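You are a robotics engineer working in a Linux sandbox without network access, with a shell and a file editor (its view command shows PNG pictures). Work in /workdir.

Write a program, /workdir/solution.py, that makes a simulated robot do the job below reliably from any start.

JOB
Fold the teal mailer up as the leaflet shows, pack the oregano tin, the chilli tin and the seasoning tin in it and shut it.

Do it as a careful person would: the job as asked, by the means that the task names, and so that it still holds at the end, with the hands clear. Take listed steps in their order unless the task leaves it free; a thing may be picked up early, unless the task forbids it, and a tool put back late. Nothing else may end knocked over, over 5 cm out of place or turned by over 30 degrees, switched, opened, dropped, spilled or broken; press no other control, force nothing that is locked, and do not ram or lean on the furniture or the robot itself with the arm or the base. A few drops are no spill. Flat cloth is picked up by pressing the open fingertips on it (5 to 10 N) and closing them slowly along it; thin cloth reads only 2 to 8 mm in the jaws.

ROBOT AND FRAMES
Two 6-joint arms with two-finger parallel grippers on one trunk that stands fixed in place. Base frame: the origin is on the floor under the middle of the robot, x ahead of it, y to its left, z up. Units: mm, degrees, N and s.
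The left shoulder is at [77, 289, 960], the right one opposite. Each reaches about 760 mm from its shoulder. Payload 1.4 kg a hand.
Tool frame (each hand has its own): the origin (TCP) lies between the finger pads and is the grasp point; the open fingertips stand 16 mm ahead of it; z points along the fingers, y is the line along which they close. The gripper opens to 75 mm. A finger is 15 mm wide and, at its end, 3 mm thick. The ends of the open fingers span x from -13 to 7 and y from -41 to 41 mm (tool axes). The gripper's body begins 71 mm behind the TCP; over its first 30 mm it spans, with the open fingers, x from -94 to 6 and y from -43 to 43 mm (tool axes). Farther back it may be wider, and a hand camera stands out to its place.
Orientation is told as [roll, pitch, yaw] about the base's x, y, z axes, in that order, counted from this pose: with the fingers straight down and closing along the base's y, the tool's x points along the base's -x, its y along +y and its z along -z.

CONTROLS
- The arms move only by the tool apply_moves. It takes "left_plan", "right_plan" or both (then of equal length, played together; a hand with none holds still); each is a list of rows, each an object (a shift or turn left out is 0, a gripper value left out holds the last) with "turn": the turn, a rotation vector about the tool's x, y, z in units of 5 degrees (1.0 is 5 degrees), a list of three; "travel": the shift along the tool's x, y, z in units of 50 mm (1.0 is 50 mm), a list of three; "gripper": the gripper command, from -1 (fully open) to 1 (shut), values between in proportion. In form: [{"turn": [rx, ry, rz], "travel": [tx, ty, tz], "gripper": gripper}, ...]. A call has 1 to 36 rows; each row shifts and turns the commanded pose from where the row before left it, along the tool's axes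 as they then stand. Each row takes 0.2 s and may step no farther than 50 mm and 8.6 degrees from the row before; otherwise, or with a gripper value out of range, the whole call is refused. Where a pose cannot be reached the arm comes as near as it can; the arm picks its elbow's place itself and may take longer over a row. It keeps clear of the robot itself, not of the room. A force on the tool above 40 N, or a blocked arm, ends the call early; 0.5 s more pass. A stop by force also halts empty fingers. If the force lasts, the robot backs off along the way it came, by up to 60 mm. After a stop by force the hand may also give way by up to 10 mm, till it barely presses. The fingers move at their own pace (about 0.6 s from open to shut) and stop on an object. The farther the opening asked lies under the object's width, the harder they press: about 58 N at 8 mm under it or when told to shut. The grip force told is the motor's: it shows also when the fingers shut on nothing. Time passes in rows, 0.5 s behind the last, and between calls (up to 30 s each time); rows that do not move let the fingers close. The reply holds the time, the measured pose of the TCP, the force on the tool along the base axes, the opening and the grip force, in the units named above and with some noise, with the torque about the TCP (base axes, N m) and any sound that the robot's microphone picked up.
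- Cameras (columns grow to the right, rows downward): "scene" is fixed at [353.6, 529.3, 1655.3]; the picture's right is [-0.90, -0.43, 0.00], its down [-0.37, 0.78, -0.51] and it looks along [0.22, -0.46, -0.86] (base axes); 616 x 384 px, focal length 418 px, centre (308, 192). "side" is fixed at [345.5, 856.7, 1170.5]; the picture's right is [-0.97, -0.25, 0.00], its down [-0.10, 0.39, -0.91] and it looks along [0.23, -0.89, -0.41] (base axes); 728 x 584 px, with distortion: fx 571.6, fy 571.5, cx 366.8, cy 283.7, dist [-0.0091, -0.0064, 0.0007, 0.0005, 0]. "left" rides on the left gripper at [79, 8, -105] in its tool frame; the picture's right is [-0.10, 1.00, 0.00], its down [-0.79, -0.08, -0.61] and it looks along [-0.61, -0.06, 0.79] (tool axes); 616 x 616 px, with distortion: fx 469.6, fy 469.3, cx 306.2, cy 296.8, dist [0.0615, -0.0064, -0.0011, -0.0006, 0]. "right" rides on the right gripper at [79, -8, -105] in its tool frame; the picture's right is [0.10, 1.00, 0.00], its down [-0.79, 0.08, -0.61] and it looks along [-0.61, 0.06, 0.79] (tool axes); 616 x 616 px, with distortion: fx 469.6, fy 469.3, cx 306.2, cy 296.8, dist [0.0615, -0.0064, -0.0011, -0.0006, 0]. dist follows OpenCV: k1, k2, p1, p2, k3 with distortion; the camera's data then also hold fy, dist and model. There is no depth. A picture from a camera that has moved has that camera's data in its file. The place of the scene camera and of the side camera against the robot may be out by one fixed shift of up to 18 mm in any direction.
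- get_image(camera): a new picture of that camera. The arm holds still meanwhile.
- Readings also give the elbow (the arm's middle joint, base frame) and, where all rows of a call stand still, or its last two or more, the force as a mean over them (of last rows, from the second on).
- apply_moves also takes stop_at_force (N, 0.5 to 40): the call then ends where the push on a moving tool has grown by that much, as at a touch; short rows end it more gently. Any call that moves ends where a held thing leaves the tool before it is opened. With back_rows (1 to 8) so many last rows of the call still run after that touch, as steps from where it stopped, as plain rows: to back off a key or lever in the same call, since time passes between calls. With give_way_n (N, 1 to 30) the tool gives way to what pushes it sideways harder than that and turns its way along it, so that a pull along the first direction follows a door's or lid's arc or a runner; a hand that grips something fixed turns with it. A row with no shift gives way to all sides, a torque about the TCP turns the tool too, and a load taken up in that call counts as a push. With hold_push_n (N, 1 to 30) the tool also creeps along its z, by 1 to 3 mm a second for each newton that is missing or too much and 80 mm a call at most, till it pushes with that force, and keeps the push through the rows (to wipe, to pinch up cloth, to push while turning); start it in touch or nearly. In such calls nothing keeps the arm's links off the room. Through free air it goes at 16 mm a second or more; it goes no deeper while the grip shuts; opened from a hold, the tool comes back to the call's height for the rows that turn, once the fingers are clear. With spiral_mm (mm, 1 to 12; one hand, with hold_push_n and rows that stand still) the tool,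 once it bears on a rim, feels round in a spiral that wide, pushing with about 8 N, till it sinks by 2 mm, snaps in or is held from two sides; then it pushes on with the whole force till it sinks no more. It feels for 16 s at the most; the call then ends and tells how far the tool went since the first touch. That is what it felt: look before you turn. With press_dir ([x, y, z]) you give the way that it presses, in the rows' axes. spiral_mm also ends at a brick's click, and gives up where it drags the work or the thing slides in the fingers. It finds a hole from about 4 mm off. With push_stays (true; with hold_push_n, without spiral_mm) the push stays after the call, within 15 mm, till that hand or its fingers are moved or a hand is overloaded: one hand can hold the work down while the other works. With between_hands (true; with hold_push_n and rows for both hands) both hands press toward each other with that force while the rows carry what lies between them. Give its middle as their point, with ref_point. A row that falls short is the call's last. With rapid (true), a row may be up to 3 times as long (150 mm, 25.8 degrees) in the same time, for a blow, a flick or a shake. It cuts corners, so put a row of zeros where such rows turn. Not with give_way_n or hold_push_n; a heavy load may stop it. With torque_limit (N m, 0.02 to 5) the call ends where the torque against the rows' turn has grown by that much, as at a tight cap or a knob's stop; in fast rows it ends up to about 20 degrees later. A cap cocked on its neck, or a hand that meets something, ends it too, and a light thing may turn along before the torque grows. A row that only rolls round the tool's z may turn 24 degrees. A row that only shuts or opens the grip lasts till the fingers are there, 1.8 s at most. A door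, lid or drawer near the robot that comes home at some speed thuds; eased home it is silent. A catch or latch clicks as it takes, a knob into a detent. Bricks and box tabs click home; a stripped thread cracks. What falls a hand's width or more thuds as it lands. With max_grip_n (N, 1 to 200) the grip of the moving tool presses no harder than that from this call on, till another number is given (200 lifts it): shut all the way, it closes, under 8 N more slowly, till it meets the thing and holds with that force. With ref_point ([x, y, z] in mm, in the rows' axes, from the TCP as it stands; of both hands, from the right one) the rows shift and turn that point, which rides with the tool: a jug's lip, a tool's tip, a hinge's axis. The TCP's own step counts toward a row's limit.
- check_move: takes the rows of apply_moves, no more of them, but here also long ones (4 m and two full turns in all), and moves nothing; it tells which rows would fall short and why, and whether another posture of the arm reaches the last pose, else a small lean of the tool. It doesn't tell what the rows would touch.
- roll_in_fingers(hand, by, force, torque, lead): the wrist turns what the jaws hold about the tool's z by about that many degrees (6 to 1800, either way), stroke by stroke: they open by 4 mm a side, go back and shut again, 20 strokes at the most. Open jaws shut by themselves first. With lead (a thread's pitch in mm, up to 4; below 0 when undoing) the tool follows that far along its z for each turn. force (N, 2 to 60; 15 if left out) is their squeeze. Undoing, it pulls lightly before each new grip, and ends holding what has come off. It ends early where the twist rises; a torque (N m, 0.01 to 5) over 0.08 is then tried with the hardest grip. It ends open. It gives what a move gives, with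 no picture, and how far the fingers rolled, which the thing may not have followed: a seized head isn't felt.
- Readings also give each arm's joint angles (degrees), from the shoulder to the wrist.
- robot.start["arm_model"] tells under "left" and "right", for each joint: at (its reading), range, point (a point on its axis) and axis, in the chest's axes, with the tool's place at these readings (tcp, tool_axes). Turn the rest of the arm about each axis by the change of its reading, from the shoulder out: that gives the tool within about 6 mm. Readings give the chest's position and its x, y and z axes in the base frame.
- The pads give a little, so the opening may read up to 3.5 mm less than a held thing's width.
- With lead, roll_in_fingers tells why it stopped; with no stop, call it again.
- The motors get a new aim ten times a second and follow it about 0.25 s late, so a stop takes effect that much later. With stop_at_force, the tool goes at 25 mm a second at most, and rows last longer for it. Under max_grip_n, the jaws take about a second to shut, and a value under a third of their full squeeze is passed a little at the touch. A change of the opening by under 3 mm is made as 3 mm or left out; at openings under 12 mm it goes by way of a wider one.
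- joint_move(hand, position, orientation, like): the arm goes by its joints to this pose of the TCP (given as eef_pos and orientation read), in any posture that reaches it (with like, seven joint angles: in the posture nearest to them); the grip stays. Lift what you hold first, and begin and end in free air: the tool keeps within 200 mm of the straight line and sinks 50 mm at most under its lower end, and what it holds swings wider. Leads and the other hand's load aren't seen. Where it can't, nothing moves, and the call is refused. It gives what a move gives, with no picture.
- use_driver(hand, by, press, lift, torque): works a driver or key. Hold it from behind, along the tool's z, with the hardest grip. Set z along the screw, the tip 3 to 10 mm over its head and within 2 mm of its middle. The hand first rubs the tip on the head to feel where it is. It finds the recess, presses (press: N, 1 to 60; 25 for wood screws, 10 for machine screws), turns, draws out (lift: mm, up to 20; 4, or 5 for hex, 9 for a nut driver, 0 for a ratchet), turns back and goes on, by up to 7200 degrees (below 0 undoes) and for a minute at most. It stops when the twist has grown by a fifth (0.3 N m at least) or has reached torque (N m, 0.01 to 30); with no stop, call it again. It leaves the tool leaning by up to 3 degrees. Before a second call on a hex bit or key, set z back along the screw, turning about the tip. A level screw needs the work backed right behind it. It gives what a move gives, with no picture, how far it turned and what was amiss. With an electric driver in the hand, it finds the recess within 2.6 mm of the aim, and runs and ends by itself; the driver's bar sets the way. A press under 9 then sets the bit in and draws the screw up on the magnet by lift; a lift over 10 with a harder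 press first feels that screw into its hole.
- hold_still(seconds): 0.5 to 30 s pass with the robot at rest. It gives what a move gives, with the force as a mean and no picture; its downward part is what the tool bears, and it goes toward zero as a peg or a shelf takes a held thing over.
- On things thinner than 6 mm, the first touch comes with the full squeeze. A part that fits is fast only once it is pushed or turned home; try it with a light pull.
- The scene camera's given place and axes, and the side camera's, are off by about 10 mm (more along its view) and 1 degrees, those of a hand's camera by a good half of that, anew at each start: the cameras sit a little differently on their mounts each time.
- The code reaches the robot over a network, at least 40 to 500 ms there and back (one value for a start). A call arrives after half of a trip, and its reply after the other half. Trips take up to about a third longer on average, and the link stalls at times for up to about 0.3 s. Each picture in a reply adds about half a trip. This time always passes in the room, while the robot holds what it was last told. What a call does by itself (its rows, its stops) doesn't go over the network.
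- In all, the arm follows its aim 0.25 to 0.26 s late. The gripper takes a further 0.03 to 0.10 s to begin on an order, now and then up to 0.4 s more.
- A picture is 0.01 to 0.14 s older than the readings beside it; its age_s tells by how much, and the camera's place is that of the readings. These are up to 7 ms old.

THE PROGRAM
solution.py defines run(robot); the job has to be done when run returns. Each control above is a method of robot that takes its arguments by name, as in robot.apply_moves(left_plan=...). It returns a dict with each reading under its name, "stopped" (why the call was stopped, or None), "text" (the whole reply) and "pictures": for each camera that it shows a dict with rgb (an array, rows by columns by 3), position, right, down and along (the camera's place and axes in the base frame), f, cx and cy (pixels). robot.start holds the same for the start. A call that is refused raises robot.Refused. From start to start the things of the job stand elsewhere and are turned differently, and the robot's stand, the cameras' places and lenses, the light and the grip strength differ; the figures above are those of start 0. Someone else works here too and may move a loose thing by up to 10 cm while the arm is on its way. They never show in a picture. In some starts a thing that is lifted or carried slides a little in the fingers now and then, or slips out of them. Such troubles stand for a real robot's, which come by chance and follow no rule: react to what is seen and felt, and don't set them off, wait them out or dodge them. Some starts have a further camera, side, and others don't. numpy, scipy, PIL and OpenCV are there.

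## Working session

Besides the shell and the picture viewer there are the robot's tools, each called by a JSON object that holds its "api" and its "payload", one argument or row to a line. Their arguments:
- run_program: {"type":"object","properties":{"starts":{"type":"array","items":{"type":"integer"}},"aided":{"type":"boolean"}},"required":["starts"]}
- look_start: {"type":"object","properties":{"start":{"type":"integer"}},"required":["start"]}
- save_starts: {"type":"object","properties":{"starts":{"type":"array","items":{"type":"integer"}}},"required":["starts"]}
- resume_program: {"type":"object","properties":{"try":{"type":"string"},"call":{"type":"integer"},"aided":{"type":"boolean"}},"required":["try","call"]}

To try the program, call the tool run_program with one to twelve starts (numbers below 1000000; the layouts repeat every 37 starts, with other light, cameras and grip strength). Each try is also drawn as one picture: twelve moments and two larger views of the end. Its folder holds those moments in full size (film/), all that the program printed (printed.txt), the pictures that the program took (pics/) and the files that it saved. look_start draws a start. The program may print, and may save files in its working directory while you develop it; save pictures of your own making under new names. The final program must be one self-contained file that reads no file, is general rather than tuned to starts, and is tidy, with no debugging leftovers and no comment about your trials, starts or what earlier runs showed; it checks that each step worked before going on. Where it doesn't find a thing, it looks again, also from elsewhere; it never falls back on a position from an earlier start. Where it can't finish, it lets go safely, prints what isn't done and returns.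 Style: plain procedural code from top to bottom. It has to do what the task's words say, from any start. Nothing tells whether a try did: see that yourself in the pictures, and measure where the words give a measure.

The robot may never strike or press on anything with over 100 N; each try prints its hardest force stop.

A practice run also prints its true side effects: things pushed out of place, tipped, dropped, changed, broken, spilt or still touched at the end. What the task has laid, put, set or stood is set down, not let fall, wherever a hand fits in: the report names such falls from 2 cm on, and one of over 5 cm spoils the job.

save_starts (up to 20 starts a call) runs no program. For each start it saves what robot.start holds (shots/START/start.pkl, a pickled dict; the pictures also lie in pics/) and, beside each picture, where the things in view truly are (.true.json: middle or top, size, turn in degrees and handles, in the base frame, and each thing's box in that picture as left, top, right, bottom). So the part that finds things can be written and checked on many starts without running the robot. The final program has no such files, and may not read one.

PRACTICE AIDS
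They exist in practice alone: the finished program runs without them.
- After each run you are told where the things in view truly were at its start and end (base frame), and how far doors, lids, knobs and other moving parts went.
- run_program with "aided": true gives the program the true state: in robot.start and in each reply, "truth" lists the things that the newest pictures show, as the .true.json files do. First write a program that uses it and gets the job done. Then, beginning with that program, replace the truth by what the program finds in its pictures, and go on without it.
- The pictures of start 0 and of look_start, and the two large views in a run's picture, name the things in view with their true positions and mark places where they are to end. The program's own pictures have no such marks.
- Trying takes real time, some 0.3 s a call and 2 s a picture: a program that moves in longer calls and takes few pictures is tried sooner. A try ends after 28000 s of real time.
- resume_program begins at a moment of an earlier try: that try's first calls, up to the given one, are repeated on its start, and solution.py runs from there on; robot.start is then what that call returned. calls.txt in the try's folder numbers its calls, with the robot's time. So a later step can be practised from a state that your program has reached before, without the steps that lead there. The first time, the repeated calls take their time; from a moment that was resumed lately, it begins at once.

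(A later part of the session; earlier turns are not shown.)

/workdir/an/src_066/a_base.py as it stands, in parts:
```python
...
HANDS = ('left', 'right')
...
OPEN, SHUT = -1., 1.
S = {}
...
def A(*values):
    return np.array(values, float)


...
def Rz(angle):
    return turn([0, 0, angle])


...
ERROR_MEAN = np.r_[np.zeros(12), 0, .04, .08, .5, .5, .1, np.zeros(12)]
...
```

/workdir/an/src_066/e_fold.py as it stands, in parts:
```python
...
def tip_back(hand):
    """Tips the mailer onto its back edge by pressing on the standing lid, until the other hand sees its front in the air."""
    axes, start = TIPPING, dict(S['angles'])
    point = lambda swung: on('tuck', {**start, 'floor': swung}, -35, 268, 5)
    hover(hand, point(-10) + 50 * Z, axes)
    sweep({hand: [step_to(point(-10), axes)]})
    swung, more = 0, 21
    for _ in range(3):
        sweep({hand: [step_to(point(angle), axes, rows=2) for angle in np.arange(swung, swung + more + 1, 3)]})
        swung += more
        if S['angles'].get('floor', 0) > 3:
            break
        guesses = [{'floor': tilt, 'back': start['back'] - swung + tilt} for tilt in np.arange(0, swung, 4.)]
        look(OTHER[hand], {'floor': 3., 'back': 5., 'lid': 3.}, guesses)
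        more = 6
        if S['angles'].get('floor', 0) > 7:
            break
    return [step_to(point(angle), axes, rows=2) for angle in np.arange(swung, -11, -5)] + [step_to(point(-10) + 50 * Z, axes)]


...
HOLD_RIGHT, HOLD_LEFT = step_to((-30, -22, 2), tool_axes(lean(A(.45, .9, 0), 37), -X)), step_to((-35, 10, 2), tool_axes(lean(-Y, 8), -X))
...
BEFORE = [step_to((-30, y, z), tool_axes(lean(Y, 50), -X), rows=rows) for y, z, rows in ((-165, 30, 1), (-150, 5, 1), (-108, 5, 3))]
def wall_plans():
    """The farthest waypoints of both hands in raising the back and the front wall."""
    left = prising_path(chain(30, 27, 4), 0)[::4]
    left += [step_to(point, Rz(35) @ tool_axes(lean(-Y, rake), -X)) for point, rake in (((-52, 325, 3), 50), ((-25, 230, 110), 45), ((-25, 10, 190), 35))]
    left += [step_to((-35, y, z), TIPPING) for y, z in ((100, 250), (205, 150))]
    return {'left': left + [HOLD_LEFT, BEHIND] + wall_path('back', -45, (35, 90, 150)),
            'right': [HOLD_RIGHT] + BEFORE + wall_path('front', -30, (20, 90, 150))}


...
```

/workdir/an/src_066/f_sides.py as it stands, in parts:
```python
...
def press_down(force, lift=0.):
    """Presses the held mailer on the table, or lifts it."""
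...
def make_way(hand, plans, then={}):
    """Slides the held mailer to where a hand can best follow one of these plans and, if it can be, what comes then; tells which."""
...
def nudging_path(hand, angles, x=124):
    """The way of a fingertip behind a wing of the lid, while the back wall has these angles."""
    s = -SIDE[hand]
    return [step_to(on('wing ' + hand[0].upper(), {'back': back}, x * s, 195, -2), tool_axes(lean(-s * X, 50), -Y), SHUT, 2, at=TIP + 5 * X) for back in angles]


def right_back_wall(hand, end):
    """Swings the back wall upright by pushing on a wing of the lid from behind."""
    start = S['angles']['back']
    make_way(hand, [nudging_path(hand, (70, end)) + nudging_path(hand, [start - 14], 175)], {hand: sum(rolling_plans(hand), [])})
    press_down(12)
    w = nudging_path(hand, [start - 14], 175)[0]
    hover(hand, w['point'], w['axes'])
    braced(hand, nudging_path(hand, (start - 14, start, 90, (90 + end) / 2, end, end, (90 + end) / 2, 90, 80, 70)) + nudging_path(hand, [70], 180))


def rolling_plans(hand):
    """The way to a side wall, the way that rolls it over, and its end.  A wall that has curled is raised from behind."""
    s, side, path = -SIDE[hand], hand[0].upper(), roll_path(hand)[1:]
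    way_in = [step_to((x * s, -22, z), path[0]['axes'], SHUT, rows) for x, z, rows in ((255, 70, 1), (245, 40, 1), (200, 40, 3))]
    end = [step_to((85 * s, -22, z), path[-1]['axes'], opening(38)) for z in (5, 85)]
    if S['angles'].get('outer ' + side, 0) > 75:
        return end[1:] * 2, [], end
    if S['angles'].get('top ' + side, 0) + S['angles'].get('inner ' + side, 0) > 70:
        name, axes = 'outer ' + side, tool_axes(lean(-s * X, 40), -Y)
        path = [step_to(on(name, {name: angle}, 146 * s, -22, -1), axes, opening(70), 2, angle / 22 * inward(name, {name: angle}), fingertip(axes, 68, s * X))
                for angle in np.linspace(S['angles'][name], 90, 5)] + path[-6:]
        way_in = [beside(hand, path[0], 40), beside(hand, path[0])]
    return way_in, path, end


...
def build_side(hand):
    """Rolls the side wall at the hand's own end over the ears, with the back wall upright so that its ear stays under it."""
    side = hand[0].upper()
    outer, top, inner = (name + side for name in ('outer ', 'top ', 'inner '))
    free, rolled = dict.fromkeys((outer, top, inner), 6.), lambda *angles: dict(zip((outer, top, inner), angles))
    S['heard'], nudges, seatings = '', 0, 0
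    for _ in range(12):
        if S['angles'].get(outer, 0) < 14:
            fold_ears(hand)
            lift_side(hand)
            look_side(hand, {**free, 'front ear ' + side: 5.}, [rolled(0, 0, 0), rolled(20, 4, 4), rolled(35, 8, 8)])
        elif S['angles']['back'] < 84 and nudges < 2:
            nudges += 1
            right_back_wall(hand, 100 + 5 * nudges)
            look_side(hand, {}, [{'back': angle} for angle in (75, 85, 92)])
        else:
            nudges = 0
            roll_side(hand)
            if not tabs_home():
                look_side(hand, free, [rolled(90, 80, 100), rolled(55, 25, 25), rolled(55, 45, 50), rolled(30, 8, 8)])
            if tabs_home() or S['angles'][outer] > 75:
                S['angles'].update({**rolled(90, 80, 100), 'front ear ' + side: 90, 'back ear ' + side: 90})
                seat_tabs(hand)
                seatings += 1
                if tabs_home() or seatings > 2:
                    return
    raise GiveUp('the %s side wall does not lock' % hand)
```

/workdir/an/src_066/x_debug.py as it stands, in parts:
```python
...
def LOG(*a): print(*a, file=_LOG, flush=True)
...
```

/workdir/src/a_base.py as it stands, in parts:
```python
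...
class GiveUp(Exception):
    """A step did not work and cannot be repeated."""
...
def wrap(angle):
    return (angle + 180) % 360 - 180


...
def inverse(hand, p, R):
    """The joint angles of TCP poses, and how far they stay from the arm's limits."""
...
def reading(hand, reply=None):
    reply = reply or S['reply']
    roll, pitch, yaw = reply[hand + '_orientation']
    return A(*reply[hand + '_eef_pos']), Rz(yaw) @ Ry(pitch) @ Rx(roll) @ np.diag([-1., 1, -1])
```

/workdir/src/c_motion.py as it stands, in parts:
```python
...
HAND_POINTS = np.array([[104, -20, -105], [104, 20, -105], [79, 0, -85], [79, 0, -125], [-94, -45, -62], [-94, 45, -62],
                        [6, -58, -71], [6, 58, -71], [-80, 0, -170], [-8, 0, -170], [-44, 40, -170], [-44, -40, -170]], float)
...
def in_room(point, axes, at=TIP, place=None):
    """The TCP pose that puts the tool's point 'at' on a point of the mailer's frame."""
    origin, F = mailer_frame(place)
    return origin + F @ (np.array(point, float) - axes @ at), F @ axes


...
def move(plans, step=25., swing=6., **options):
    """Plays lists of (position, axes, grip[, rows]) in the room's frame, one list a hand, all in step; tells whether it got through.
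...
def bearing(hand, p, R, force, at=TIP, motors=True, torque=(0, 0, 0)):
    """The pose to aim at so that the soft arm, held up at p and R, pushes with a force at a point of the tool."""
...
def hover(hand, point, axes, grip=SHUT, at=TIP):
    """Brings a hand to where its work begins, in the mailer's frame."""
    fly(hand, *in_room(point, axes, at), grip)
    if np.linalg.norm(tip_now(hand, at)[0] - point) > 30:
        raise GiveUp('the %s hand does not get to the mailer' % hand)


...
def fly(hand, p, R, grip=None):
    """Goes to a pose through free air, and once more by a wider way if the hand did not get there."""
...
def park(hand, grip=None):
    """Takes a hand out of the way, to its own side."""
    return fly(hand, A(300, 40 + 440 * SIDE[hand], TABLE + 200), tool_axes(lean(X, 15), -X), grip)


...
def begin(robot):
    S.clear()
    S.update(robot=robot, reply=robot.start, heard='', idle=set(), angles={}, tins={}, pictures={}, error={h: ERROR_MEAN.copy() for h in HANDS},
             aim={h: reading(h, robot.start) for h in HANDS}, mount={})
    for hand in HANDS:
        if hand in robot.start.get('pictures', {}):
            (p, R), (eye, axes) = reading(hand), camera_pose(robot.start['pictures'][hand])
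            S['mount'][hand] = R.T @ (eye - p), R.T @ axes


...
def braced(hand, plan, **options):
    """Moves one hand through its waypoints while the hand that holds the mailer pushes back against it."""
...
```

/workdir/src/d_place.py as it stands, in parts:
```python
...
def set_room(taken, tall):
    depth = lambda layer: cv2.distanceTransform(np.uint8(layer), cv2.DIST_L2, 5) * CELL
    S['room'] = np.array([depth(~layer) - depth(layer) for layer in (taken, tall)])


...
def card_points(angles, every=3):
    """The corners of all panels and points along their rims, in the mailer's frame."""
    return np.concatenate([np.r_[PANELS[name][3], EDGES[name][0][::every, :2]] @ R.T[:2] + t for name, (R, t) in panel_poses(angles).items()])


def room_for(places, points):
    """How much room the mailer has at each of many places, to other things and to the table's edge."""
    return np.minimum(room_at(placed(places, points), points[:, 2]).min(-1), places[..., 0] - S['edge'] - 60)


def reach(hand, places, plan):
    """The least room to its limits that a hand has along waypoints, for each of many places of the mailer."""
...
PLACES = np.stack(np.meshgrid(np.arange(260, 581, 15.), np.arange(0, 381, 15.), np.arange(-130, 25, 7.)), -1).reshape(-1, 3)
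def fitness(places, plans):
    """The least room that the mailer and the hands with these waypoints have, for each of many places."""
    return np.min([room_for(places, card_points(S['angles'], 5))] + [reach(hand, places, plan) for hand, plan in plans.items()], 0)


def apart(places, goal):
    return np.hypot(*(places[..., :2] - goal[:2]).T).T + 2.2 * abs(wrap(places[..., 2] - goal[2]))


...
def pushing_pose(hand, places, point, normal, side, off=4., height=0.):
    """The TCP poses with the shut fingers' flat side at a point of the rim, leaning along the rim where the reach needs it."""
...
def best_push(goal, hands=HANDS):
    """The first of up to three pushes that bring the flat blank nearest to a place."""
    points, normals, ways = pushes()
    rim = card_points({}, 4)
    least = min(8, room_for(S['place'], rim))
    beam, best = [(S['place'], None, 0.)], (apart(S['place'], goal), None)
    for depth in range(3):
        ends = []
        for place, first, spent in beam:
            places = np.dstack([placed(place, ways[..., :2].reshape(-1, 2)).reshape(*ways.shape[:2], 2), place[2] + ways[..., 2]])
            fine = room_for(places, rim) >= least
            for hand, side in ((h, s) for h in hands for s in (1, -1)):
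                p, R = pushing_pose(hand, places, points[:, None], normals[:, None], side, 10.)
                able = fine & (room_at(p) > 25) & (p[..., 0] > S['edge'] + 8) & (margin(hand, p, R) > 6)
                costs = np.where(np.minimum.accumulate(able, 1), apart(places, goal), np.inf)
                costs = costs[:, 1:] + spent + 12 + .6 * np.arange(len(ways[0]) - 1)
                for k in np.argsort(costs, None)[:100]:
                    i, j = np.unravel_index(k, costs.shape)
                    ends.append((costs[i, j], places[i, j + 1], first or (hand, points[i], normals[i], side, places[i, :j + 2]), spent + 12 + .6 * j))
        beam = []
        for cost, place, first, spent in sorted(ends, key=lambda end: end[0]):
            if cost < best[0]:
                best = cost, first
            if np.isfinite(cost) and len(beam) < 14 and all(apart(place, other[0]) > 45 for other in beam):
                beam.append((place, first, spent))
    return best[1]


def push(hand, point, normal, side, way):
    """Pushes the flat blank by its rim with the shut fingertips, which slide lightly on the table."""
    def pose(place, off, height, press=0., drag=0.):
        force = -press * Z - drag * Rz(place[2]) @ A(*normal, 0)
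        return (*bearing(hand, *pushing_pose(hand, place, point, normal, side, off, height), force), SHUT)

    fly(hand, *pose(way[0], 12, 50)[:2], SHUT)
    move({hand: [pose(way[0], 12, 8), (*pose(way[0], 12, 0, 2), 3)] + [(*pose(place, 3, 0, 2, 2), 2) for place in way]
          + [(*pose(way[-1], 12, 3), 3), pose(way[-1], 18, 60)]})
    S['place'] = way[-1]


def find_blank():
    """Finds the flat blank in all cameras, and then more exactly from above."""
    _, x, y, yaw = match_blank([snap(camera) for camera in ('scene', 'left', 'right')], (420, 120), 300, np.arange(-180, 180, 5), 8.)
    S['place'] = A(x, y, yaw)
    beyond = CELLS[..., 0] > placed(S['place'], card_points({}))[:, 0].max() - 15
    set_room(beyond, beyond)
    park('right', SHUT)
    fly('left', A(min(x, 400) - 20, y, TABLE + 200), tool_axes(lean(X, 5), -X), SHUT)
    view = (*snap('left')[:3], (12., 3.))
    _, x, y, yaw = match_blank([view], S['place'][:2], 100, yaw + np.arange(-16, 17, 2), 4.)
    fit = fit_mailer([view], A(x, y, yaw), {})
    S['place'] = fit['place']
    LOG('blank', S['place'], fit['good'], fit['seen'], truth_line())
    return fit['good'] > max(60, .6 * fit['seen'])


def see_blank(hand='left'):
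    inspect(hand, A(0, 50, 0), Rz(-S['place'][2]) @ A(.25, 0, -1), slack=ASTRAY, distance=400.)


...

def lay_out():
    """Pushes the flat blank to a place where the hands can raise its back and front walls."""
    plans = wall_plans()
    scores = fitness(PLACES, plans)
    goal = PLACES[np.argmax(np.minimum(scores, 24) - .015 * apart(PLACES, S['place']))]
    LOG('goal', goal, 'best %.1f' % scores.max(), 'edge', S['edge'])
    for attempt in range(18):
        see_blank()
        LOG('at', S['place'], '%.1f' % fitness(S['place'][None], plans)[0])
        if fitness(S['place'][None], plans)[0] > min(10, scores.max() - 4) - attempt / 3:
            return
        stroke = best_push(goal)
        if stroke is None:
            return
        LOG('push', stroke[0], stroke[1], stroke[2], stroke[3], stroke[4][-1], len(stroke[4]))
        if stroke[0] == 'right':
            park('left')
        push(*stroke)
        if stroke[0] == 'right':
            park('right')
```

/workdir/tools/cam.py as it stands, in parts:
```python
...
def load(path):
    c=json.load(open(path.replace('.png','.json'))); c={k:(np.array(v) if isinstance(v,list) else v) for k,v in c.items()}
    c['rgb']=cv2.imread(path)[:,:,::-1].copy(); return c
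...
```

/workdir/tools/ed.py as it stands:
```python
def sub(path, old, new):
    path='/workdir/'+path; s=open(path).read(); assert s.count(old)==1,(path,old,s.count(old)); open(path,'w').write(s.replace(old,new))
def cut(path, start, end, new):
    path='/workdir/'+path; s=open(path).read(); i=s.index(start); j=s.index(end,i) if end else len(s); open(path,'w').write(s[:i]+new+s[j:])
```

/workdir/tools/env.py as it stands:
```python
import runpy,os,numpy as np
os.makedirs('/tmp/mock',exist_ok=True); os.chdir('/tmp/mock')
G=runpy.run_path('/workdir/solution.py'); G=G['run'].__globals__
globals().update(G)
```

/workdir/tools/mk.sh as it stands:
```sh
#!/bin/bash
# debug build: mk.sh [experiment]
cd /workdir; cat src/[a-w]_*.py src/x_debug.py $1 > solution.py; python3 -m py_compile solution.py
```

```bash
cd /workdir; cat > /tmp/e2.py <<'E'
exec(open('/workdir/tools/ed.py').read())
sub('src/d_place.py',"""                costs = costs[:, 1:] + spent + 12 + .6 * np.arange(len(ways[0]) - 1)
""","""                costs = costs[:, 1:] + spent + 12 + .6 * np.arange(len(ways[0]) - 1)
                costs[sum(np.linalg.norm(points - point, axis=1) < 40 for point in S['slips'][hand]) > 1] = np.inf
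""")
cut('src/d_place.py','def push(hand','def find_blank(','''def push(hand, point, normal, side, way):
    """Pushes the flat blank by its rim with the shut fingertips, which slide on the table: the harder, the oftener they have slipped off."""
    def pose(place, off, height, press=0., drag=0.):
        force = -press * Z - drag * Rz(place[2]) @ A(*normal, 0)
        return (*bearing(hand, *pushing_pose(hand, place, point, normal, side, off, height), force), SHUT)

    press = min(2.5 + 2 * len(S['slips'][hand]), 7)
    if hand == 'right':
        park('left')
    fly(hand, *pose(way[0], 12, 50)[:2], SHUT)
    move({hand: [pose(way[0], 12, 8), (*pose(way[0], 12, 0, press + 1.5), 3)] + [(*pose(place, 3, 0, press, 1 + press / 2), 2) for place in way]
          + [(*pose(way[-1], 12, 3), 3), pose(way[-1], 18, 60)]})
    S['place'] = way[-1]
    if hand == 'right':
        park('right')
    see_blank()
    if apart(S['place'], way[0]) < .5 * apart(way[-1], way[0]) - 10:
        S['slips'][hand].append(point)


''')
cut('src/d_place.py','def lay_out(',None,'''def lay_out():
    """Pushes the flat blank to a place where the hands can raise its back and front walls."""
    plans = wall_plans()
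    scores = fitness(PLACES, plans)
    liking = np.minimum(scores, 24) - .015 * apart(PLACES, S['place'])
    see_blank()
    for attempt in range(24):
        goal, room = PLACES[np.argmax(liking)], fitness(S['place'][None], plans)[0]
        LOG('at', S['place'], '%.1f' % room, 'goal', goal, 'best %.1f' % scores.max(), 'edge', S['edge'])
        if room > min(10, scores.max() - 3) - attempt / 3:
            return
        stroke = best_push(goal)
        if stroke:
            LOG('push', stroke[0], stroke[1], stroke[2], stroke[3], stroke[4][-1], len(stroke[4]))
            push(*stroke)
        else:
            liking[apart(PLACES, goal) < 25] -= 10
    if room < -3:
        raise GiveUp('the blank cannot be pushed to where there is room')
''')
sub('src/c_motion.py',"tins={}, pictures={},","tins={}, pictures={}, slips={h: [] for h in HANDS},\n            ")
sub('src/e_fold.py',"""    swung, more = 0, 21
""","""    swung, more, place = 0, 3 * np.clip((start['back'] - 59) // 3, 3, 7), S['place']
""")
sub('src/e_fold.py',"""        more = 6
""","""        more, S['place'] = 6, S['place'] if apart(S['place'], place) < 15 else place
""")
sub('src/e_fold.py',"""'right': [HOLD_RIGHT] + BEFORE""","""'right': [HOLD_RIGHT, {**HOLD_RIGHT, 'point': HOLD_RIGHT['point'] - 25 * X}] + BEFORE""")
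cut('src/f_sides.py','def right_back_wall(','def rolling_plans(','''def right_back_wall(hand, end):
    """Swings the back wall upright by pushing on a wing of the lid from behind."""
    start = S['angles']['back']
    w = nudging_path(hand, [start - 14], 175)[0]
    path = nudging_path(hand, (start - 14, start, 90, (90 + end) / 2, end, end, (90 + end) / 2, 90, 80, 70)) + nudging_path(hand, [70], 180)
    make_way(hand, [[w] + path], {hand: sum(rolling_plans(hand), [])})
    press_down(12)
    hover(hand, w['point'], w['axes'])
    braced(hand, path)


''')
sub('src/f_sides.py',"""        elif S['angles']['back'] < 84 and nudges < 2:
            nudges += 1
            right_back_wall(hand, 100 + 5 * nudges)
""","""        elif S['angles']['back'] < (84 if nudges < 2 else 80):
            nudges += 1
            right_back_wall(hand, 100 + 5 * min(nudges, 3))
""")
E
python3 /tmp/e2.py; grep -n -A4 "S.update(robot" src/c_motion.py; tools/mk.sh; cat > /tmp/t8.py <<'E'
exec(open('/workdir/tools/env.py').read())
import pickle
rooms=pickle.load(open('/workdir/an/rooms.pkl','rb')); L=pickle.load(open('/workdir/an/layouts.pkl','rb'))
S.update(error={h:ERROR_MEAN*0 for h in HANDS},angles={})
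for s in range(37):
    edge,taken,tall=rooms[s]; set_room(taken,tall); S['edge']=edge
    m=L[s]['teal mailer']; S['place']=A(*m['centre'][:2],m['yaw']); sc=fitness(PLACES,wall_plans())
    print(s,S['place'].round(),PLACES[np.argmax(np.minimum(sc,24)-.015*apart(PLACES,S['place']))],'%.1f'%sc.max(),(sc>8).sum(),end=' | ' if s%2==0 else '\n')
E
python3 /tmp/t8.py
```

```text
318:    S.update(robot=robot, reply=robot.start, heard='', idle=set(), angles={}, tins={}, pictures={}, slips={h: [] for h in HANDS},
319-             error={h: ERROR_MEAN.copy() for h in HANDS},
320-             aim={h: reading(h, robot.start) for h in HANDS}, mount={})
321-    for hand in HANDS:
322-        if hand in robot.start.get('pictures', {}):
0 [ 430.  158. -112.] [425. 165.  -4.] 19.0 199 | 1 [365.  45. -31.] [425.  60. -11.] 19.0 175
2 [377. 174. -46.] [410. 180.  -4.] 19.0 207 | 3 [309. 145. -46.] [410. 150.  -4.] 19.0 49
4 [411. 109. -91.] [425. 105. -11.] 19.0 156 | 5 [403. 215. -89.] [410. 180.  -4.] 19.0 71
6 [ 449.   67. -105.] [455.  60. -11.] 19.0 286 | 7 [470. 219. -95.] [440. 180.  -4.] 19.0 48
8 [437. 240. -65.] [440. 180.  -4.] 19.0 110 | 9 [419. 217. -64.] [425. 180.  -4.] 19.0 29
10 [346. 259. -97.] [395. 210.  -4.] 8.0 0 | 11 [380. 200. -69.] [410. 180.  -4.] 19.0 154
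12 [379.  58. -66.] [425.  60. -18.] 19.0 285 | 13 [ 402.  106. -124.] [425. 105. -11.] 19.0 124
14 [ 417.  237. -113.] [410. 180.  -4.] 19.0 77 | 15 [436. 163. -67.] [440. 165.  -4.] 19.0 92
16 [ 404.  169. -121.] [410. 165.  -4.] 19.0 104 | 17 [335. 258. -79.] [410. 180.  -4.] 19.0 65
18 [355. 300. -74.] [395. 195.  -4.] 14.0 4 | 19 [ 375.   60. -120.] [425.  75. -11.] 19.0 107
20 [ 327.  234. -112.] [410. 180.  -4.] 19.0 41 | 21 [ 364.  181. -133.] [440. 180.  -4.] 19.0 22
22 [ 459.   67. -123.] [455.  60. -11.] 19.0 334 | 23 [388. 127. 172.] [410. 120.  -4.] 19.0 252
24 [409. 164. -90.] [410. 165.  -4.] 19.0 87 | 25 [407. 233. -32.] [410. 180.  -4.] 19.0 101
26 [ 325.  221. -110.] [380. 225.  -4.] 6.5 0 | 27 [ 304.   -9. -100.] [395.  15.  -4.] 14.0 26
28 [436. 248. -77.] [440. 180.  -4.] 19.0 60 | 29 [460. 338. -52.] [395. 195.  -4.] 14.0 9
30 [459. 200. -61.] [440. 180.  -4.] 19.0 50 | 31 [ 333.  223. -105.] [410. 180.  -4.] 19.0 121
32 [476. 210. -94.] [440. 180.  -4.] 19.0 63 | 33 [398. 148. -82.] [410. 150.  -4.] 19.0 190
34 [ 375.  304. -106.] [440. 195.  -4.] 11.0 1 | 35 [360. 177. -49.] [395. 195.  -4.] 14.0 20
36 [449. 128. -55.] [440. 120. -11.] 19.0 169 | 
```

```bash
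cd /workdir; cat > /tmp/t9.py <<'E'
exec(open('/workdir/tools/env.py').read())
import pickle
rooms=pickle.load(open('/workdir/an/rooms.pkl','rb')); L=pickle.load(open('/workdir/an/layouts.pkl','rb'))
S.update(error={h:ERROR_MEAN*0 for h in HANDS},angles={})
plans=wall_plans()
for s in (10,26,34):
  edge,taken,tall=rooms[s]; set_room(taken,tall); S['edge']=edge
  for place in ((410,240,-4),(410,240,3),(395,225,-4),(410,210,-4)):
    P = A(*place)[None]
    print(s,place, 'room %.0f' % room_for(P, card_points({}, 5))[0], *[h[0] + str([int(reach(h, P, [w])[0]) for w in plan]) for h, plan in plans.items()])
S['place']=A(410,240,-4)
for w in plans['left']:
    p, R = in_room(w['point'], w['axes'], w['at']); pts = p + HAND_POINTS @ R.T
    print(w['point'], inverse('left', p, R)[0], pts[np.maximum(pts[:, 0] - 168, 800 - pts[:, 2]).argmin()])
E
python3 /tmp/t9.py
```

```text
10 (410, 240, -4) room 80 l[38, 38, 16, 5, 38, -5, 18, 39, 31, 34, 49, 17, 14, 26, 43] r[32, 21, 41, 22, 22, 34, 42, 16]
10 (410, 240, 3) room 85 l[20, 20, 20, 15, 20, 10, 28, 38, 25, 22, 47, 6, 24, 35, 41] r[29, 25, 45, 22, 22, 34, 31, 8]
10 (395, 225, -4) room 65 l[30, 30, 20, 8, 31, 6, 22, 31, 23, 27, 41, 14, 19, 31, 39] r[26, 14, 34, 22, 22, 34, 38, 26]
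10 (410, 210, -4) room 80 l[38, 38, 24, 13, 38, 11, 25, 39, 31, 34, 49, 22, 21, 32, 46] r[33, 21, 41, 3, 22, 34, 45, 27]
26 (410, 240, -4) room -15 l[38, 38, 16, 5, 38, -5, 18, 39, 31, 34, 49, 17, 14, 26, 43] r[32, 21, 41, 22, 22, 34, 42, 16]
26 (410, 240, 3) room -10 l[20, 20, 20, 15, 20, 10, 28, 38, 25, 22, 47, 6, 24, 35, 41] r[29, 25, 45, 22, 22, 34, 31, 8]
26 (395, 225, -4) room 5 l[30, 30, 20, 8, 31, 6, 22, 31, 23, 27, 41, 14, 19, 31, 39] r[26, 14, 34, 22, 22, 34, 38, 26]
26 (410, 210, -4) room -15 l[38, 38, 24, 13, 38, 11, 25, 39, 31, 34, 49, 22, 21, 32, 46] r[33, 21, 41, 22, 22, 34, 45, 27]
34 (410, 240, -4) room 80 l[38, 38, 16, 5, 38, -5, 18, 39, 31, 34, 49, 17, 14, 26, 43] r[32, 21, 41, 16, 22, 34, 42, 16]
34 (410, 240, 3) room 85 l[20, 20, 20, 15, 20, 10, 28, 38, 25, 22, 47, 6, 24, 35, 41] r[29, 25, 45, 22, 22, 34, 31, 8]
34 (395, 225, -4) room 65 l[30, 30, 20, 8, 31, 6, 22, 31, 23, 27, 41, 14, 19, 31, 39] r[26, 14, 34, 12, 22, 34, 38, 26]
34 (410, 210, -4) room 69 l[38, 38, 24, 13, 38, 11, 25, 39, 31, 34, 49, 22, 21, 32, 46] r[33, 21, 41, -5, 22, 34, 45, 27]
[-35. 303.  45.] [-41.7  33.7 103.3  28.8  63.7 -39.8] [251.  528.9 851.1]
[-35. 292.   0.] [-40.5  38.3 108.2  18.9  64.  -38.6] [250.2 517.9 806.1]
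[-35.  269.   99.3] [-46.9  47.3  74.1  71.1  43.5 -45.8] [251.2 532.  909.4]
[-35.  204.1 176.8] [-43.2  37.8  77.3  82.3  36.5 -42.8] [247.5 478.6 984.1]
[-35.  286.4  51.1] [-44.6  41.2  90.9  45.9  53.  -41.6] [251.1 530.5 861.6]
[-52. 325.   3.] [-55.   88.8  23.8  93.3  45.6 -34.8] [237.7 605.  805.5]
[-25. 230. 110.] [-44.2  47.9  75.7  69.2  46.5 -18.4] [261.  503.3 921.4]
[-25.  10. 190.] [-11.7   8.2 111.7  47.1  57.2  23.1] [ 252.9  271.9 1017.6]
[-35. 100. 250.] [ -5.6  -3.4 103.3  55.1  90.7 -10.9] [ 236.3  326.3 1055.1]
[-35. 205. 150.] [-24.3   7.1 115.3  33.5  82.9 -28. ] [243.6 431.  955.1]
[-35.  10.   2.] [  4.   37.3 110.   32.7  82.    0. ] [272.3 256.7 864.6]
[-70. 205.  16.] [-47.2  63.4  78.3  70.5  42.7 -40.6] [218.2 515.5 809. ]
[-45.  102.8  27.9] [-26.9  60.1  80.1  73.1  47.4 -44.2] [274.8 435.7 858.1]
[-45.   62.5  52.5] [-19.7  46.4  94.3  61.1  49.9 -31.7] [271.2 383.3 892.6]
[-45.   16.6  29.9] [-10.5  41.  105.5  44.2  54.1 -18. ] [267.  324.1 878.4]
```

```bash
cd /workdir; python3 - <<'E'
exec(open('/workdir/tools/ed.py').read())
sub('src/c_motion.py',"""             error={h: ERROR_MEAN.copy() for h in HANDS},
             aim={h: reading(h, robot.start) for h in HANDS}, mount={})""","""             error={h: ERROR_MEAN.copy() for h in HANDS}, aim={h: reading(h, robot.start) for h in HANDS}, mount={})""")
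E
tools/mk.sh; FAST=1 OMP_NUM_THREADS=1 timeout 550 python3 tools/plan.py 34 26 10 33 2>&1 | grep -v "^= \|make_way.* 1[0-4]\.[0-9] way" | cut -c1-150
```

```text
#### 34 edge 177 start [440. 195.  -4.]
grasp oregano tin [444. -50. 757.] [216] [31] 12.0
grasp oregano tin [374.3 165.2 753. ] [240] [31] 12.0
grasp chilli tin [ 481. -118.  757.] [204] [31] 12.0
grasp chilli tin [451.2 117.4 753. ] [228] [31] 12.0
grasp seasoning tin [ 518. -187.  757.] [192] [31] 12.0
grasp seasoning tin [396.8 115.9 753. ] [240] [31] 11.5
calls 202
#### 26 edge 137 start [380. 225.  -4.]
grasp oregano tin [ 255. -168.  757.] [276] [31] 12.0
grasp oregano tin [424.9 131.  753. ] [228] [31] 12.0
grasp chilli tin [ 327. -140.  757.] [234] [31] 12.0
grasp chilli tin [469.8  52.2 753. ] [204] [31] 12.0
grasp seasoning tin [ 400. -112.  757.] [210] [31] 12.0
grasp seasoning tin [421.6  76.5 753. ] [210] [31] 12.0
calls 217
#### 10 edge 237 start [395. 210.  -4.]
make_way right 0 [350. 330. -74.] 1.5 way 11.5 [0. 0.] lift_side
grasp oregano tin [500. -63. 757.] [210] [31] 12.0
grasp oregano tin [399.  156.8 753. ] [234] [31] 12.0
grasp chilli tin [423. -77. 757.] [210] [31] 12.0
grasp chilli tin [461.8  91.5 753. ] [222] [31] 12.0
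grasp seasoning tin [347. -92. 757.] [222] [31] 12.0
grasp seasoning tin [408.9 103.3 753. ] [222] [31] 11.4
calls 211
#### 33 edge 227 start [410. 150.  -4.]
make_way right 0 [425. 150. -95.] 8.9 way 14.0 [0. 0.] right_back_wall
grasp oregano tin [ 619. -107.  757.] [198] [31] 12.0
grasp chilli tin [ 635. -184.  757.] [192] [31] 12.0
grasp seasoning tin [ 650. -260.  757.] [186] [31] 12.0
make_way left 0 [410.  60. -67.] 7.5 way 14.0 [0. 0.] shut_lid
calls 178
```

```bash
cd /workdir; cat > /tmp/t10.py <<'E'
exec(open('/workdir/tools/env.py').read())
import pickle,time
for run in ('066_start1','066_start23'):
    S.update(pickle.load(open('/workdir/runs/%s/state_bearings.pkl'%run, 'rb'))); S['slips']={'left':[],'right':[]}
    t=S['room'][0]<0; n,pa,si,_=cv2.connectedComponentsWithStats(np.uint8(t)); print(si[:,4])
    t=(pa>0)&(si[pa,4]>144); set_room(t,t&(S['room'][1]<0))
    def push(hand,point,normal,side,way):
        if hand=='right' and point[1]>250: S['slips'][hand].append(point); return
        S['place']=way[-1]+np.random.normal(0,(6,6,3))
    G.update(push=push,see_blank=lambda:0,LOG=print); t=time.time(); lay_out(); print(time.time()-t)
E
python3 /tmp/t10.py
```

```text
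[33212  9640 13239  1144    32   286   417    41    44    26]
at [380.3  40.6 -31.3] -14.5 goal [410.  75. -11.] best 19.0 edge 210.0
push left [  71.8 -122. ] [ 0. -1.] -1 [429.1 120.2 -16.4] 7
at [426.2 118.6 -13.6] 16.7 goal [410.  75. -11.] best 19.0 edge 210.0
1.871225118637085
[33141  9640 13845   395  1060]
at [398.  131.1 172.7] -170.5 goal [410. 135. -11.] best 19.0 edge 205.0
push right [ 82.  259.2] [1. 0.] 1 [439.6 138.  206.2] 11
at [398.  131.1 172.7] -170.5 goal [410. 135. -11.] best 19.0 edge 205.0
push right [ 82.  259.2] [1. 0.] 1 [439.6 138.  206.2] 11
at [398.  131.1 172.7] -170.5 goal [410. 135. -11.] best 19.0 edge 205.0
push right [-49.1 292. ] [0. 1.] -1 [403.1 197.7 196.9] 9
at [398.  131.1 172.7] -170.5 goal [410. 135. -11.] best 19.0 edge 205.0
push right [-49.1 292. ] [0. 1.] -1 [403.1 197.7 196.9] 9
at [398.  131.1 172.7] -170.5 goal [410. 135. -11.] best 19.0 edge 205.0
push right [ -2.6 292. ] [0. 1.] -1 [411.9 239.2 200.5] 11
at [398.  131.1 172.7] -170.5 goal [410. 135. -11.] best 19.0 edge 205.0
push right [ -2.6 292. ] [0. 1.] -1 [411.9 239.2 200.5] 11
at [398.  131.1 172.7] -170.5 goal [410. 135. -11.] best 19.0 edge 205.0
push left [ 82.  259.2] [1. 0.] -1 [443.  171.1 201.4] 10
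at [443.8 172.6 199.1] -169.6 goal [410. 135. -11.] best 19.0 edge 205.0
push right [133.9 161.8] [ 0.9 -0.5] 1 [490.9 132.7 227.6] 9
at [485.1 139.8 228.4] -219.3 goal [410. 135. -11.] best 19.0 edge 205.0
push left [-150.   -91.5] [-1.  0.] 1 [423.4  81.  255.9] 9
at [422.1  77.5 256.6] -188.7 goal [410. 135. -11.] best 19.0 edge 205.0
push left [-206.4   54.5] [-0.  1.] 1 [349.9  74.2 290.9] 11
at [353.7  71.5 291.3] -96.2 goal [410. 135. -11.] best 19.0 edge 205.0
push right [206.4 -54.5] [ 0. -1.] 1 [412.3 141.1 321.9] 11
at [404.2 144.8 320.6] -60.2 goal [410. 135. -11.] best 19.0 edge 205.0
push left [191.1 -55.2] [ 0. -1.] -1 [419.  193.6 335.7] 6
at [412.5 196.6 340.8] -28.0 goal [410. 135. -11.] best 19.0 edge 205.0
push left [-49.1 292. ] [0. 1.] 1 [400.6 130.2 348.2] 5
at [394.1 120.4 352.4] 14.5 goal [410. 135. -11.] best 19.0 edge 205.0
15.068827390670776
```

```bash
cd /workdir; python3 - <<'E'
exec(open('/workdir/tools/ed.py').read())
sub('src/d_place.py',"    S['place'] = way[-1]\n","    S['place'] = A(*way[-1][:2], wrap(way[-1][2]))\n")
E
tools/mk.sh
```

```text
(no output)
```

{"api": "run_program", "payload": {
  "starts": [1,23,33,34,50,52,57,63,37,39],
  "aided": true
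}}

```text
start 1: the program ran to its end; ended at 1602 s after 642 calls; force stops 0; side effects: none; picture: runs/067_start1/film.png
truly, at the start (base frame, mm): teal mailer middle [365.0, 45.0, 741.0], turned -31.0 degrees; oregano tin middle [398.0, -200.0, 753.0], turned 156.0 degrees; teal mailer inside top [367.0, 48.0, 743.0], turned -31.0 degrees; chilli tin middle [358.0, -267.0, 753.0], turned 139.0 degrees; seasoning tin middle [318.0, -334.0, 753.0], turned 153.0 degrees; narrow packing tray middle [358.0, -267.0, 745.0], turned 149.0 degrees; teal mailer left front ear middle [215.0, 31.0, 741.0], turned to -0.0 degrees (shut 90.0, open 0.0); teal mailer left outer wall middle [253.0, 112.0, 741.0], turned to -0.0 degrees (shut 90.0, open 0.0); teal mailer left wall top middle [224.0, 130.0, 741.0], turned to -0.0 degrees (shut 90.0, open 0.0); teal mailer front wall middle [318.0, -32.0, 741.0], turned to 0.0 degrees (shut 90.0, open 0.0); teal mailer left inner wall middle [194.0, 148.0, 741.0], turned to -0.0 degrees (shut 90.0, open 0.0); teal mailer left back ear middle [307.0, 184.0, 741.0], turned to 0.0 degrees (shut 90.0, open 0.0); teal mailer back wall middle [412.0, 123.0, 741.0], turned to -0.0 degrees (shut 90.0, open 0.0); teal mailer right front ear middle [422.0, -94.0, 741.0], turned to -0.0 degrees (shut 90.0, open 0.0); teal mailer right outer wall middle [476.0, -22.0, 741.0], turned to -0.0 degrees (shut 90.0, open 0.0); teal mailer left lid wing middle [363.0, 256.0, 741.0], turned to 0.0 degrees (shut 90.0, open 0.0)
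truly, at the end (base frame, mm): teal mailer middle [381.0, 61.0, 741.0], turned -67.0 degrees; oregano tin middle [378.0, 115.0, 752.0], turned 156.0 degrees; teal mailer inside top [384.0, 62.0, 743.0], turned -67.0 degrees; chilli tin middle [411.0, 25.0, 752.0], turned 158.0 degrees; seasoning tin middle [364.0, 53.0, 752.0], turned -142.0 degrees; narrow packing tray middle [358.0, -267.0, 745.0], turned 149.0 degrees; teal mailer left wall top middle [344.0, 149.0, 805.0], turned to 81.4 degrees (shut 90.0, open 0.0); teal mailer left back ear middle [374.0, 161.0, 771.0], turned to 89.5 degrees (shut 90.0, open 0.0); teal mailer left outer wall middle [343.0, 152.0, 773.0], turned to 89.6 degrees (shut 90.0, open 0.0); teal mailer left inner wall middle [346.0, 145.0, 775.0], turned to 97.8 degrees (shut 90.0, open 0.0); teal mailer left lid wing middle [348.0, 142.0, 779.0], turned to 89.1 degrees (shut 90.0, open 0.0); teal mailer left front ear middle [314.0, 136.0, 772.0], turned to 89.5 degrees (shut 90.0, open 0.0); teal mailer right front ear middle [387.0, -40.0, 772.0], turned to 89.5 degrees (shut 90.0, open 0.0); teal mailer right wall top middle [417.0, -27.0, 805.0], turned to 85.7 degrees (shut 90.0, open 0.0); teal mailer right outer wall middle [419.0, -30.0, 773.0], turned to 89.6 degrees (shut 90.0, open 0.0); teal mailer right inner wall middle [416.0, -23.0, 774.0], turned to 93.7 degrees (shut 90.0, open 0.0)
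truly, parts that move: teal mailer left front ear turns from 90 (shut) to 0 (open) degrees: -0 at the start, -27.9 to 146.7 on the way, 89.5 at the end; teal mailer left outer wall turns from 90 (shut) to 0 (open) degrees: -0 at the start, -0 to 90.4 on the way, 89.6 at the end; teal mailer left wall top turns from 90 (shut) to 0 (open) degrees: -0 at the start, -0 to 99.2 on the way, 81.4 at the end; teal mailer front wall turns from 90 (shut) to 0 (open) degrees: 0 at the start, 0 to 146.7 on the way, 89.2 at the end; teal mailer left inner wall turns from 90 (shut) to 0 (open) degrees: -0 at the start, -0 to 108.7 on the way, 97.8 at the end; teal mailer left back ear turns from 90 (shut) to 0 (open) degrees: 0 at the start, -23.7 to 158.4 on the way, 89.5 at the end; teal mailer back wall turns from 90 (shut) to 0 (open) degrees: -0 at the start, -0 to 144.9 on the way, 91.1 at the end; teal mailer right front ear turns from 90 (shut) to 0 (open) degrees: -0 at the start, -27.9 to 150 on the way, 89.5 at the end
The mailer is folded, packed and shut.
M[381  61 741] y-67 t0 back~91 beL=90 beR~90 feL=90 feR=90 front~89 inL=98 inR~94 lid~91 outL=90 outR=90 topL=81 topR=86 tuck~88 wL=89 wR~89

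start 23: the program ran to its end; ended at 1659 s after 694 calls; force stops 0; side effects: none; picture: runs/067_start23/film.png
truly, at the start (base frame, mm): teal mailer middle [388.0, 127.0, 741.0], turned 172.0 degrees; oregano tin middle [502.0, -242.0, 753.0], turned 178.0 degrees; teal mailer inside top [387.0, 123.0, 743.0], turned 172.0 degrees; chilli tin middle [490.0, -319.0, 753.0], turned 161.0 degrees; seasoning tin middle [477.0, -396.0, 753.0], turned 175.0 degrees; teal mailer right back ear middle [256.0, 55.0, 741.0], turned to 0.0 degrees (shut 90.0, open 0.0); teal mailer right lid wing middle [254.0, -36.0, 741.0], turned to 0.0 degrees (shut 90.0, open 0.0); teal mailer back wall middle [376.0, 38.0, 741.0], turned to -0.0 degrees (shut 90.0, open 0.0); teal mailer right outer wall middle [259.0, 145.0, 741.0], turned to -0.0 degrees (shut 90.0, open 0.0); teal mailer lid middle [364.0, -50.0, 741.0], turned to -0.0 degrees (shut 90.0, open 0.0); teal mailer tuck flap middle [352.0, -135.0, 741.0], turned to -0.0 degrees (shut 90.0, open 0.0); teal mailer right wall top middle [224.0, 150.0, 741.0], turned to -0.0 degrees (shut 90.0, open 0.0); narrow packing tray middle [490.0, -319.0, 745.0], turned 171.0 degrees; teal mailer right inner wall middle [191.0, 154.0, 741.0], turned to -0.0 degrees (shut 90.0, open 0.0); teal mailer right front ear middle [280.0, 232.0, 741.0], turned to -0.0 degrees (shut 90.0, open 0.0); teal mailer left lid wing middle [473.0, -66.0, 741.0], turned to 0.0 degrees (shut 90.0, open 0.0)
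truly, at the end (base frame, mm): teal mailer middle [410.0, 55.0, 741.0], turned -61.0 degrees; oregano tin middle [405.0, 102.0, 752.0], turned -161.0 degrees; teal mailer inside top [414.0, 56.0, 743.0], turned -61.0 degrees; chilli tin middle [445.0, 26.0, 752.0], turned -169.0 degrees; seasoning tin middle [399.0, 44.0, 752.0], turned -142.0 degrees; narrow packing tray middle [490.0, -319.0, 745.0], turned 171.0 degrees; letter p block middle [532.0, 633.0, 753.0], turned -98.0 degrees; teal mailer left wall top middle [363.0, 137.0, 805.0], turned to 85.0 degrees (shut 90.0, open 0.0); letter z block middle [532.0, 697.0, 753.0], turned -170.0 degrees; letter r block middle [594.0, 605.0, 753.0], turned -176.0 degrees; teal mailer left back ear middle [391.0, 153.0, 771.0], turned to 89.5 degrees (shut 90.0, open 0.0); teal mailer left outer wall middle [362.0, 140.0, 773.0], turned to 89.6 degrees (shut 90.0, open 0.0); teal mailer left inner wall middle [365.0, 134.0, 774.0], turned to 94.3 degrees (shut 90.0, open 0.0); teal mailer left lid wing middle [368.0, 131.0, 779.0], turned to 89.6 degrees (shut 90.0, open 0.0); teal mailer left front ear middle [334.0, 121.0, 772.0], turned to 89.5 degrees (shut 90.0, open 0.0); letter a block middle [594.0, 665.0, 753.0], turned 168.0 degrees
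truly, parts that move: teal mailer right back ear turns from 90 (shut) to 0 (open) degrees: 0 at the start, -27.9 to 143.5 on the way, 89.5 at the end; teal mailer right lid wing turns from 90 (shut) to 0 (open) degrees: 0 at the start, 0 to 152.3 on the way, 89.1 at the end; teal mailer back wall turns from 90 (shut) to 0 (open) degrees: -0 at the start, -0 to 146.8 on the way, 91.2 at the end; teal mailer right outer wall turns from 90 (shut) to 0 (open) degrees: -0 at the start, -0 to 90.5 on the way, 89.7 at the end; teal mailer lid turns from 90 (shut) to 0 (open) degrees: -0 at the start, -38.5 to 91.1 on the way, 91.1 at the end; teal mailer tuck flap turns from 90 (shut) to 0 (open) degrees: -0 at the start, -4.3 to 115.8 on the way, 88.5 at the end; teal mailer right wall top turns from 90 (shut) to 0 (open) degrees: -0 at the start, -0.1 to 96.3 on the way, 79.4 at the end; teal mailer right inner wall turns from 90 (shut) to 0 (open) degrees: -0 at the start, -0 to 111.8 on the way, 99.8 at the end
The mailer is folded, packed and shut.
M[410  55 741] y-61 t0 back~91 beL=90 beR~90 feL=90 feR~90 front~89 inL=94 inR~100 lid~91 outL=90 outR~90 topL=85 topR~79 tuck~88 wL=90 wR~89

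start 33: the program ran to its end; ended at 1622 s after 742 calls; force stops 0; side effects: none; picture: runs/067_start33/film.png
truly, at the start (base frame, mm): teal mailer middle [398.0, 148.0, 741.0], turned -82.0 degrees; oregano tin middle [619.0, -107.0, 753.0], turned -161.0 degrees; teal mailer inside top [402.0, 148.0, 743.0], turned -82.0 degrees; chilli tin middle [635.0, -184.0, 753.0], turned -178.0 degrees; seasoning tin middle [650.0, -260.0, 753.0], turned -164.0 degrees; teal mailer front wall middle [308.0, 136.0, 741.0], turned to 0.0 degrees (shut 90.0, open 0.0); teal mailer right front ear middle [326.0, 16.0, 741.0], turned to -0.0 degrees (shut 90.0, open 0.0); teal mailer right outer wall middle [415.0, 19.0, 741.0], turned to -0.0 degrees (shut 90.0, open 0.0); teal mailer right wall top middle [420.0, -16.0, 741.0], turned to 0.0 degrees (shut 90.0, open 0.0); teal mailer left front ear middle [293.0, 256.0, 741.0], turned to -0.0 degrees (shut 90.0, open 0.0); teal mailer right inner wall middle [425.0, -50.0, 741.0], turned to 0.0 degrees (shut 90.0, open 0.0); teal mailer left outer wall middle [380.0, 276.0, 741.0], turned to -0.0 degrees (shut 90.0, open 0.0); teal mailer back wall middle [488.0, 160.0, 741.0], turned to -0.0 degrees (shut 90.0, open 0.0); teal mailer right back ear middle [502.0, 40.0, 741.0], turned to 0.0 degrees (shut 90.0, open 0.0); teal mailer left wall top middle [376.0, 311.0, 741.0], turned to 0.0 degrees (shut 90.0, open 0.0); teal mailer left back ear middle [470.0, 280.0, 741.0], turned to 0.0 degrees (shut 90.0, open 0.0)
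truly, at the end (base frame, mm): teal mailer middle [376.0, -6.0, 741.0], turned -61.0 degrees; oregano tin middle [364.0, 45.0, 752.0], turned 164.0 degrees; teal mailer inside top [380.0, -4.0, 743.0], turned -61.0 degrees; chilli tin middle [414.0, -39.0, 752.0], turned 43.0 degrees; seasoning tin middle [354.0, -19.0, 752.0], turned -140.0 degrees; teal mailer right front ear middle [394.0, -106.0, 772.0], turned to 89.5 degrees (shut 90.0, open 0.0); teal mailer right wall top middle [423.0, -90.0, 805.0], turned to 84.1 degrees (shut 90.0, open 0.0); teal mailer right outer wall middle [424.0, -93.0, 773.0], turned to 89.6 degrees (shut 90.0, open 0.0); teal mailer right inner wall middle [421.0, -86.0, 774.0], turned to 95.2 degrees (shut 90.0, open 0.0); teal mailer right lid wing middle [419.0, -83.0, 779.0], turned to 89.1 degrees (shut 90.0, open 0.0); teal mailer right back ear middle [451.0, -74.0, 771.0], turned to 89.5 degrees (shut 90.0, open 0.0); teal mailer front wall middle [324.0, -35.0, 773.0], turned to 89.2 degrees (shut 90.0, open 0.0); teal mailer tuck flap middle [327.0, -34.0, 772.0], turned to 88.5 degrees (shut 90.0, open 0.0); teal mailer left wall top middle [330.0, 77.0, 805.0], turned to 85.8 degrees (shut 90.0, open 0.0); letter p block middle [582.0, 733.0, 753.0], turned -98.0 degrees; teal mailer left back ear middle [358.0, 92.0, 771.0], turned to 89.5 degrees (shut 90.0, open 0.0)
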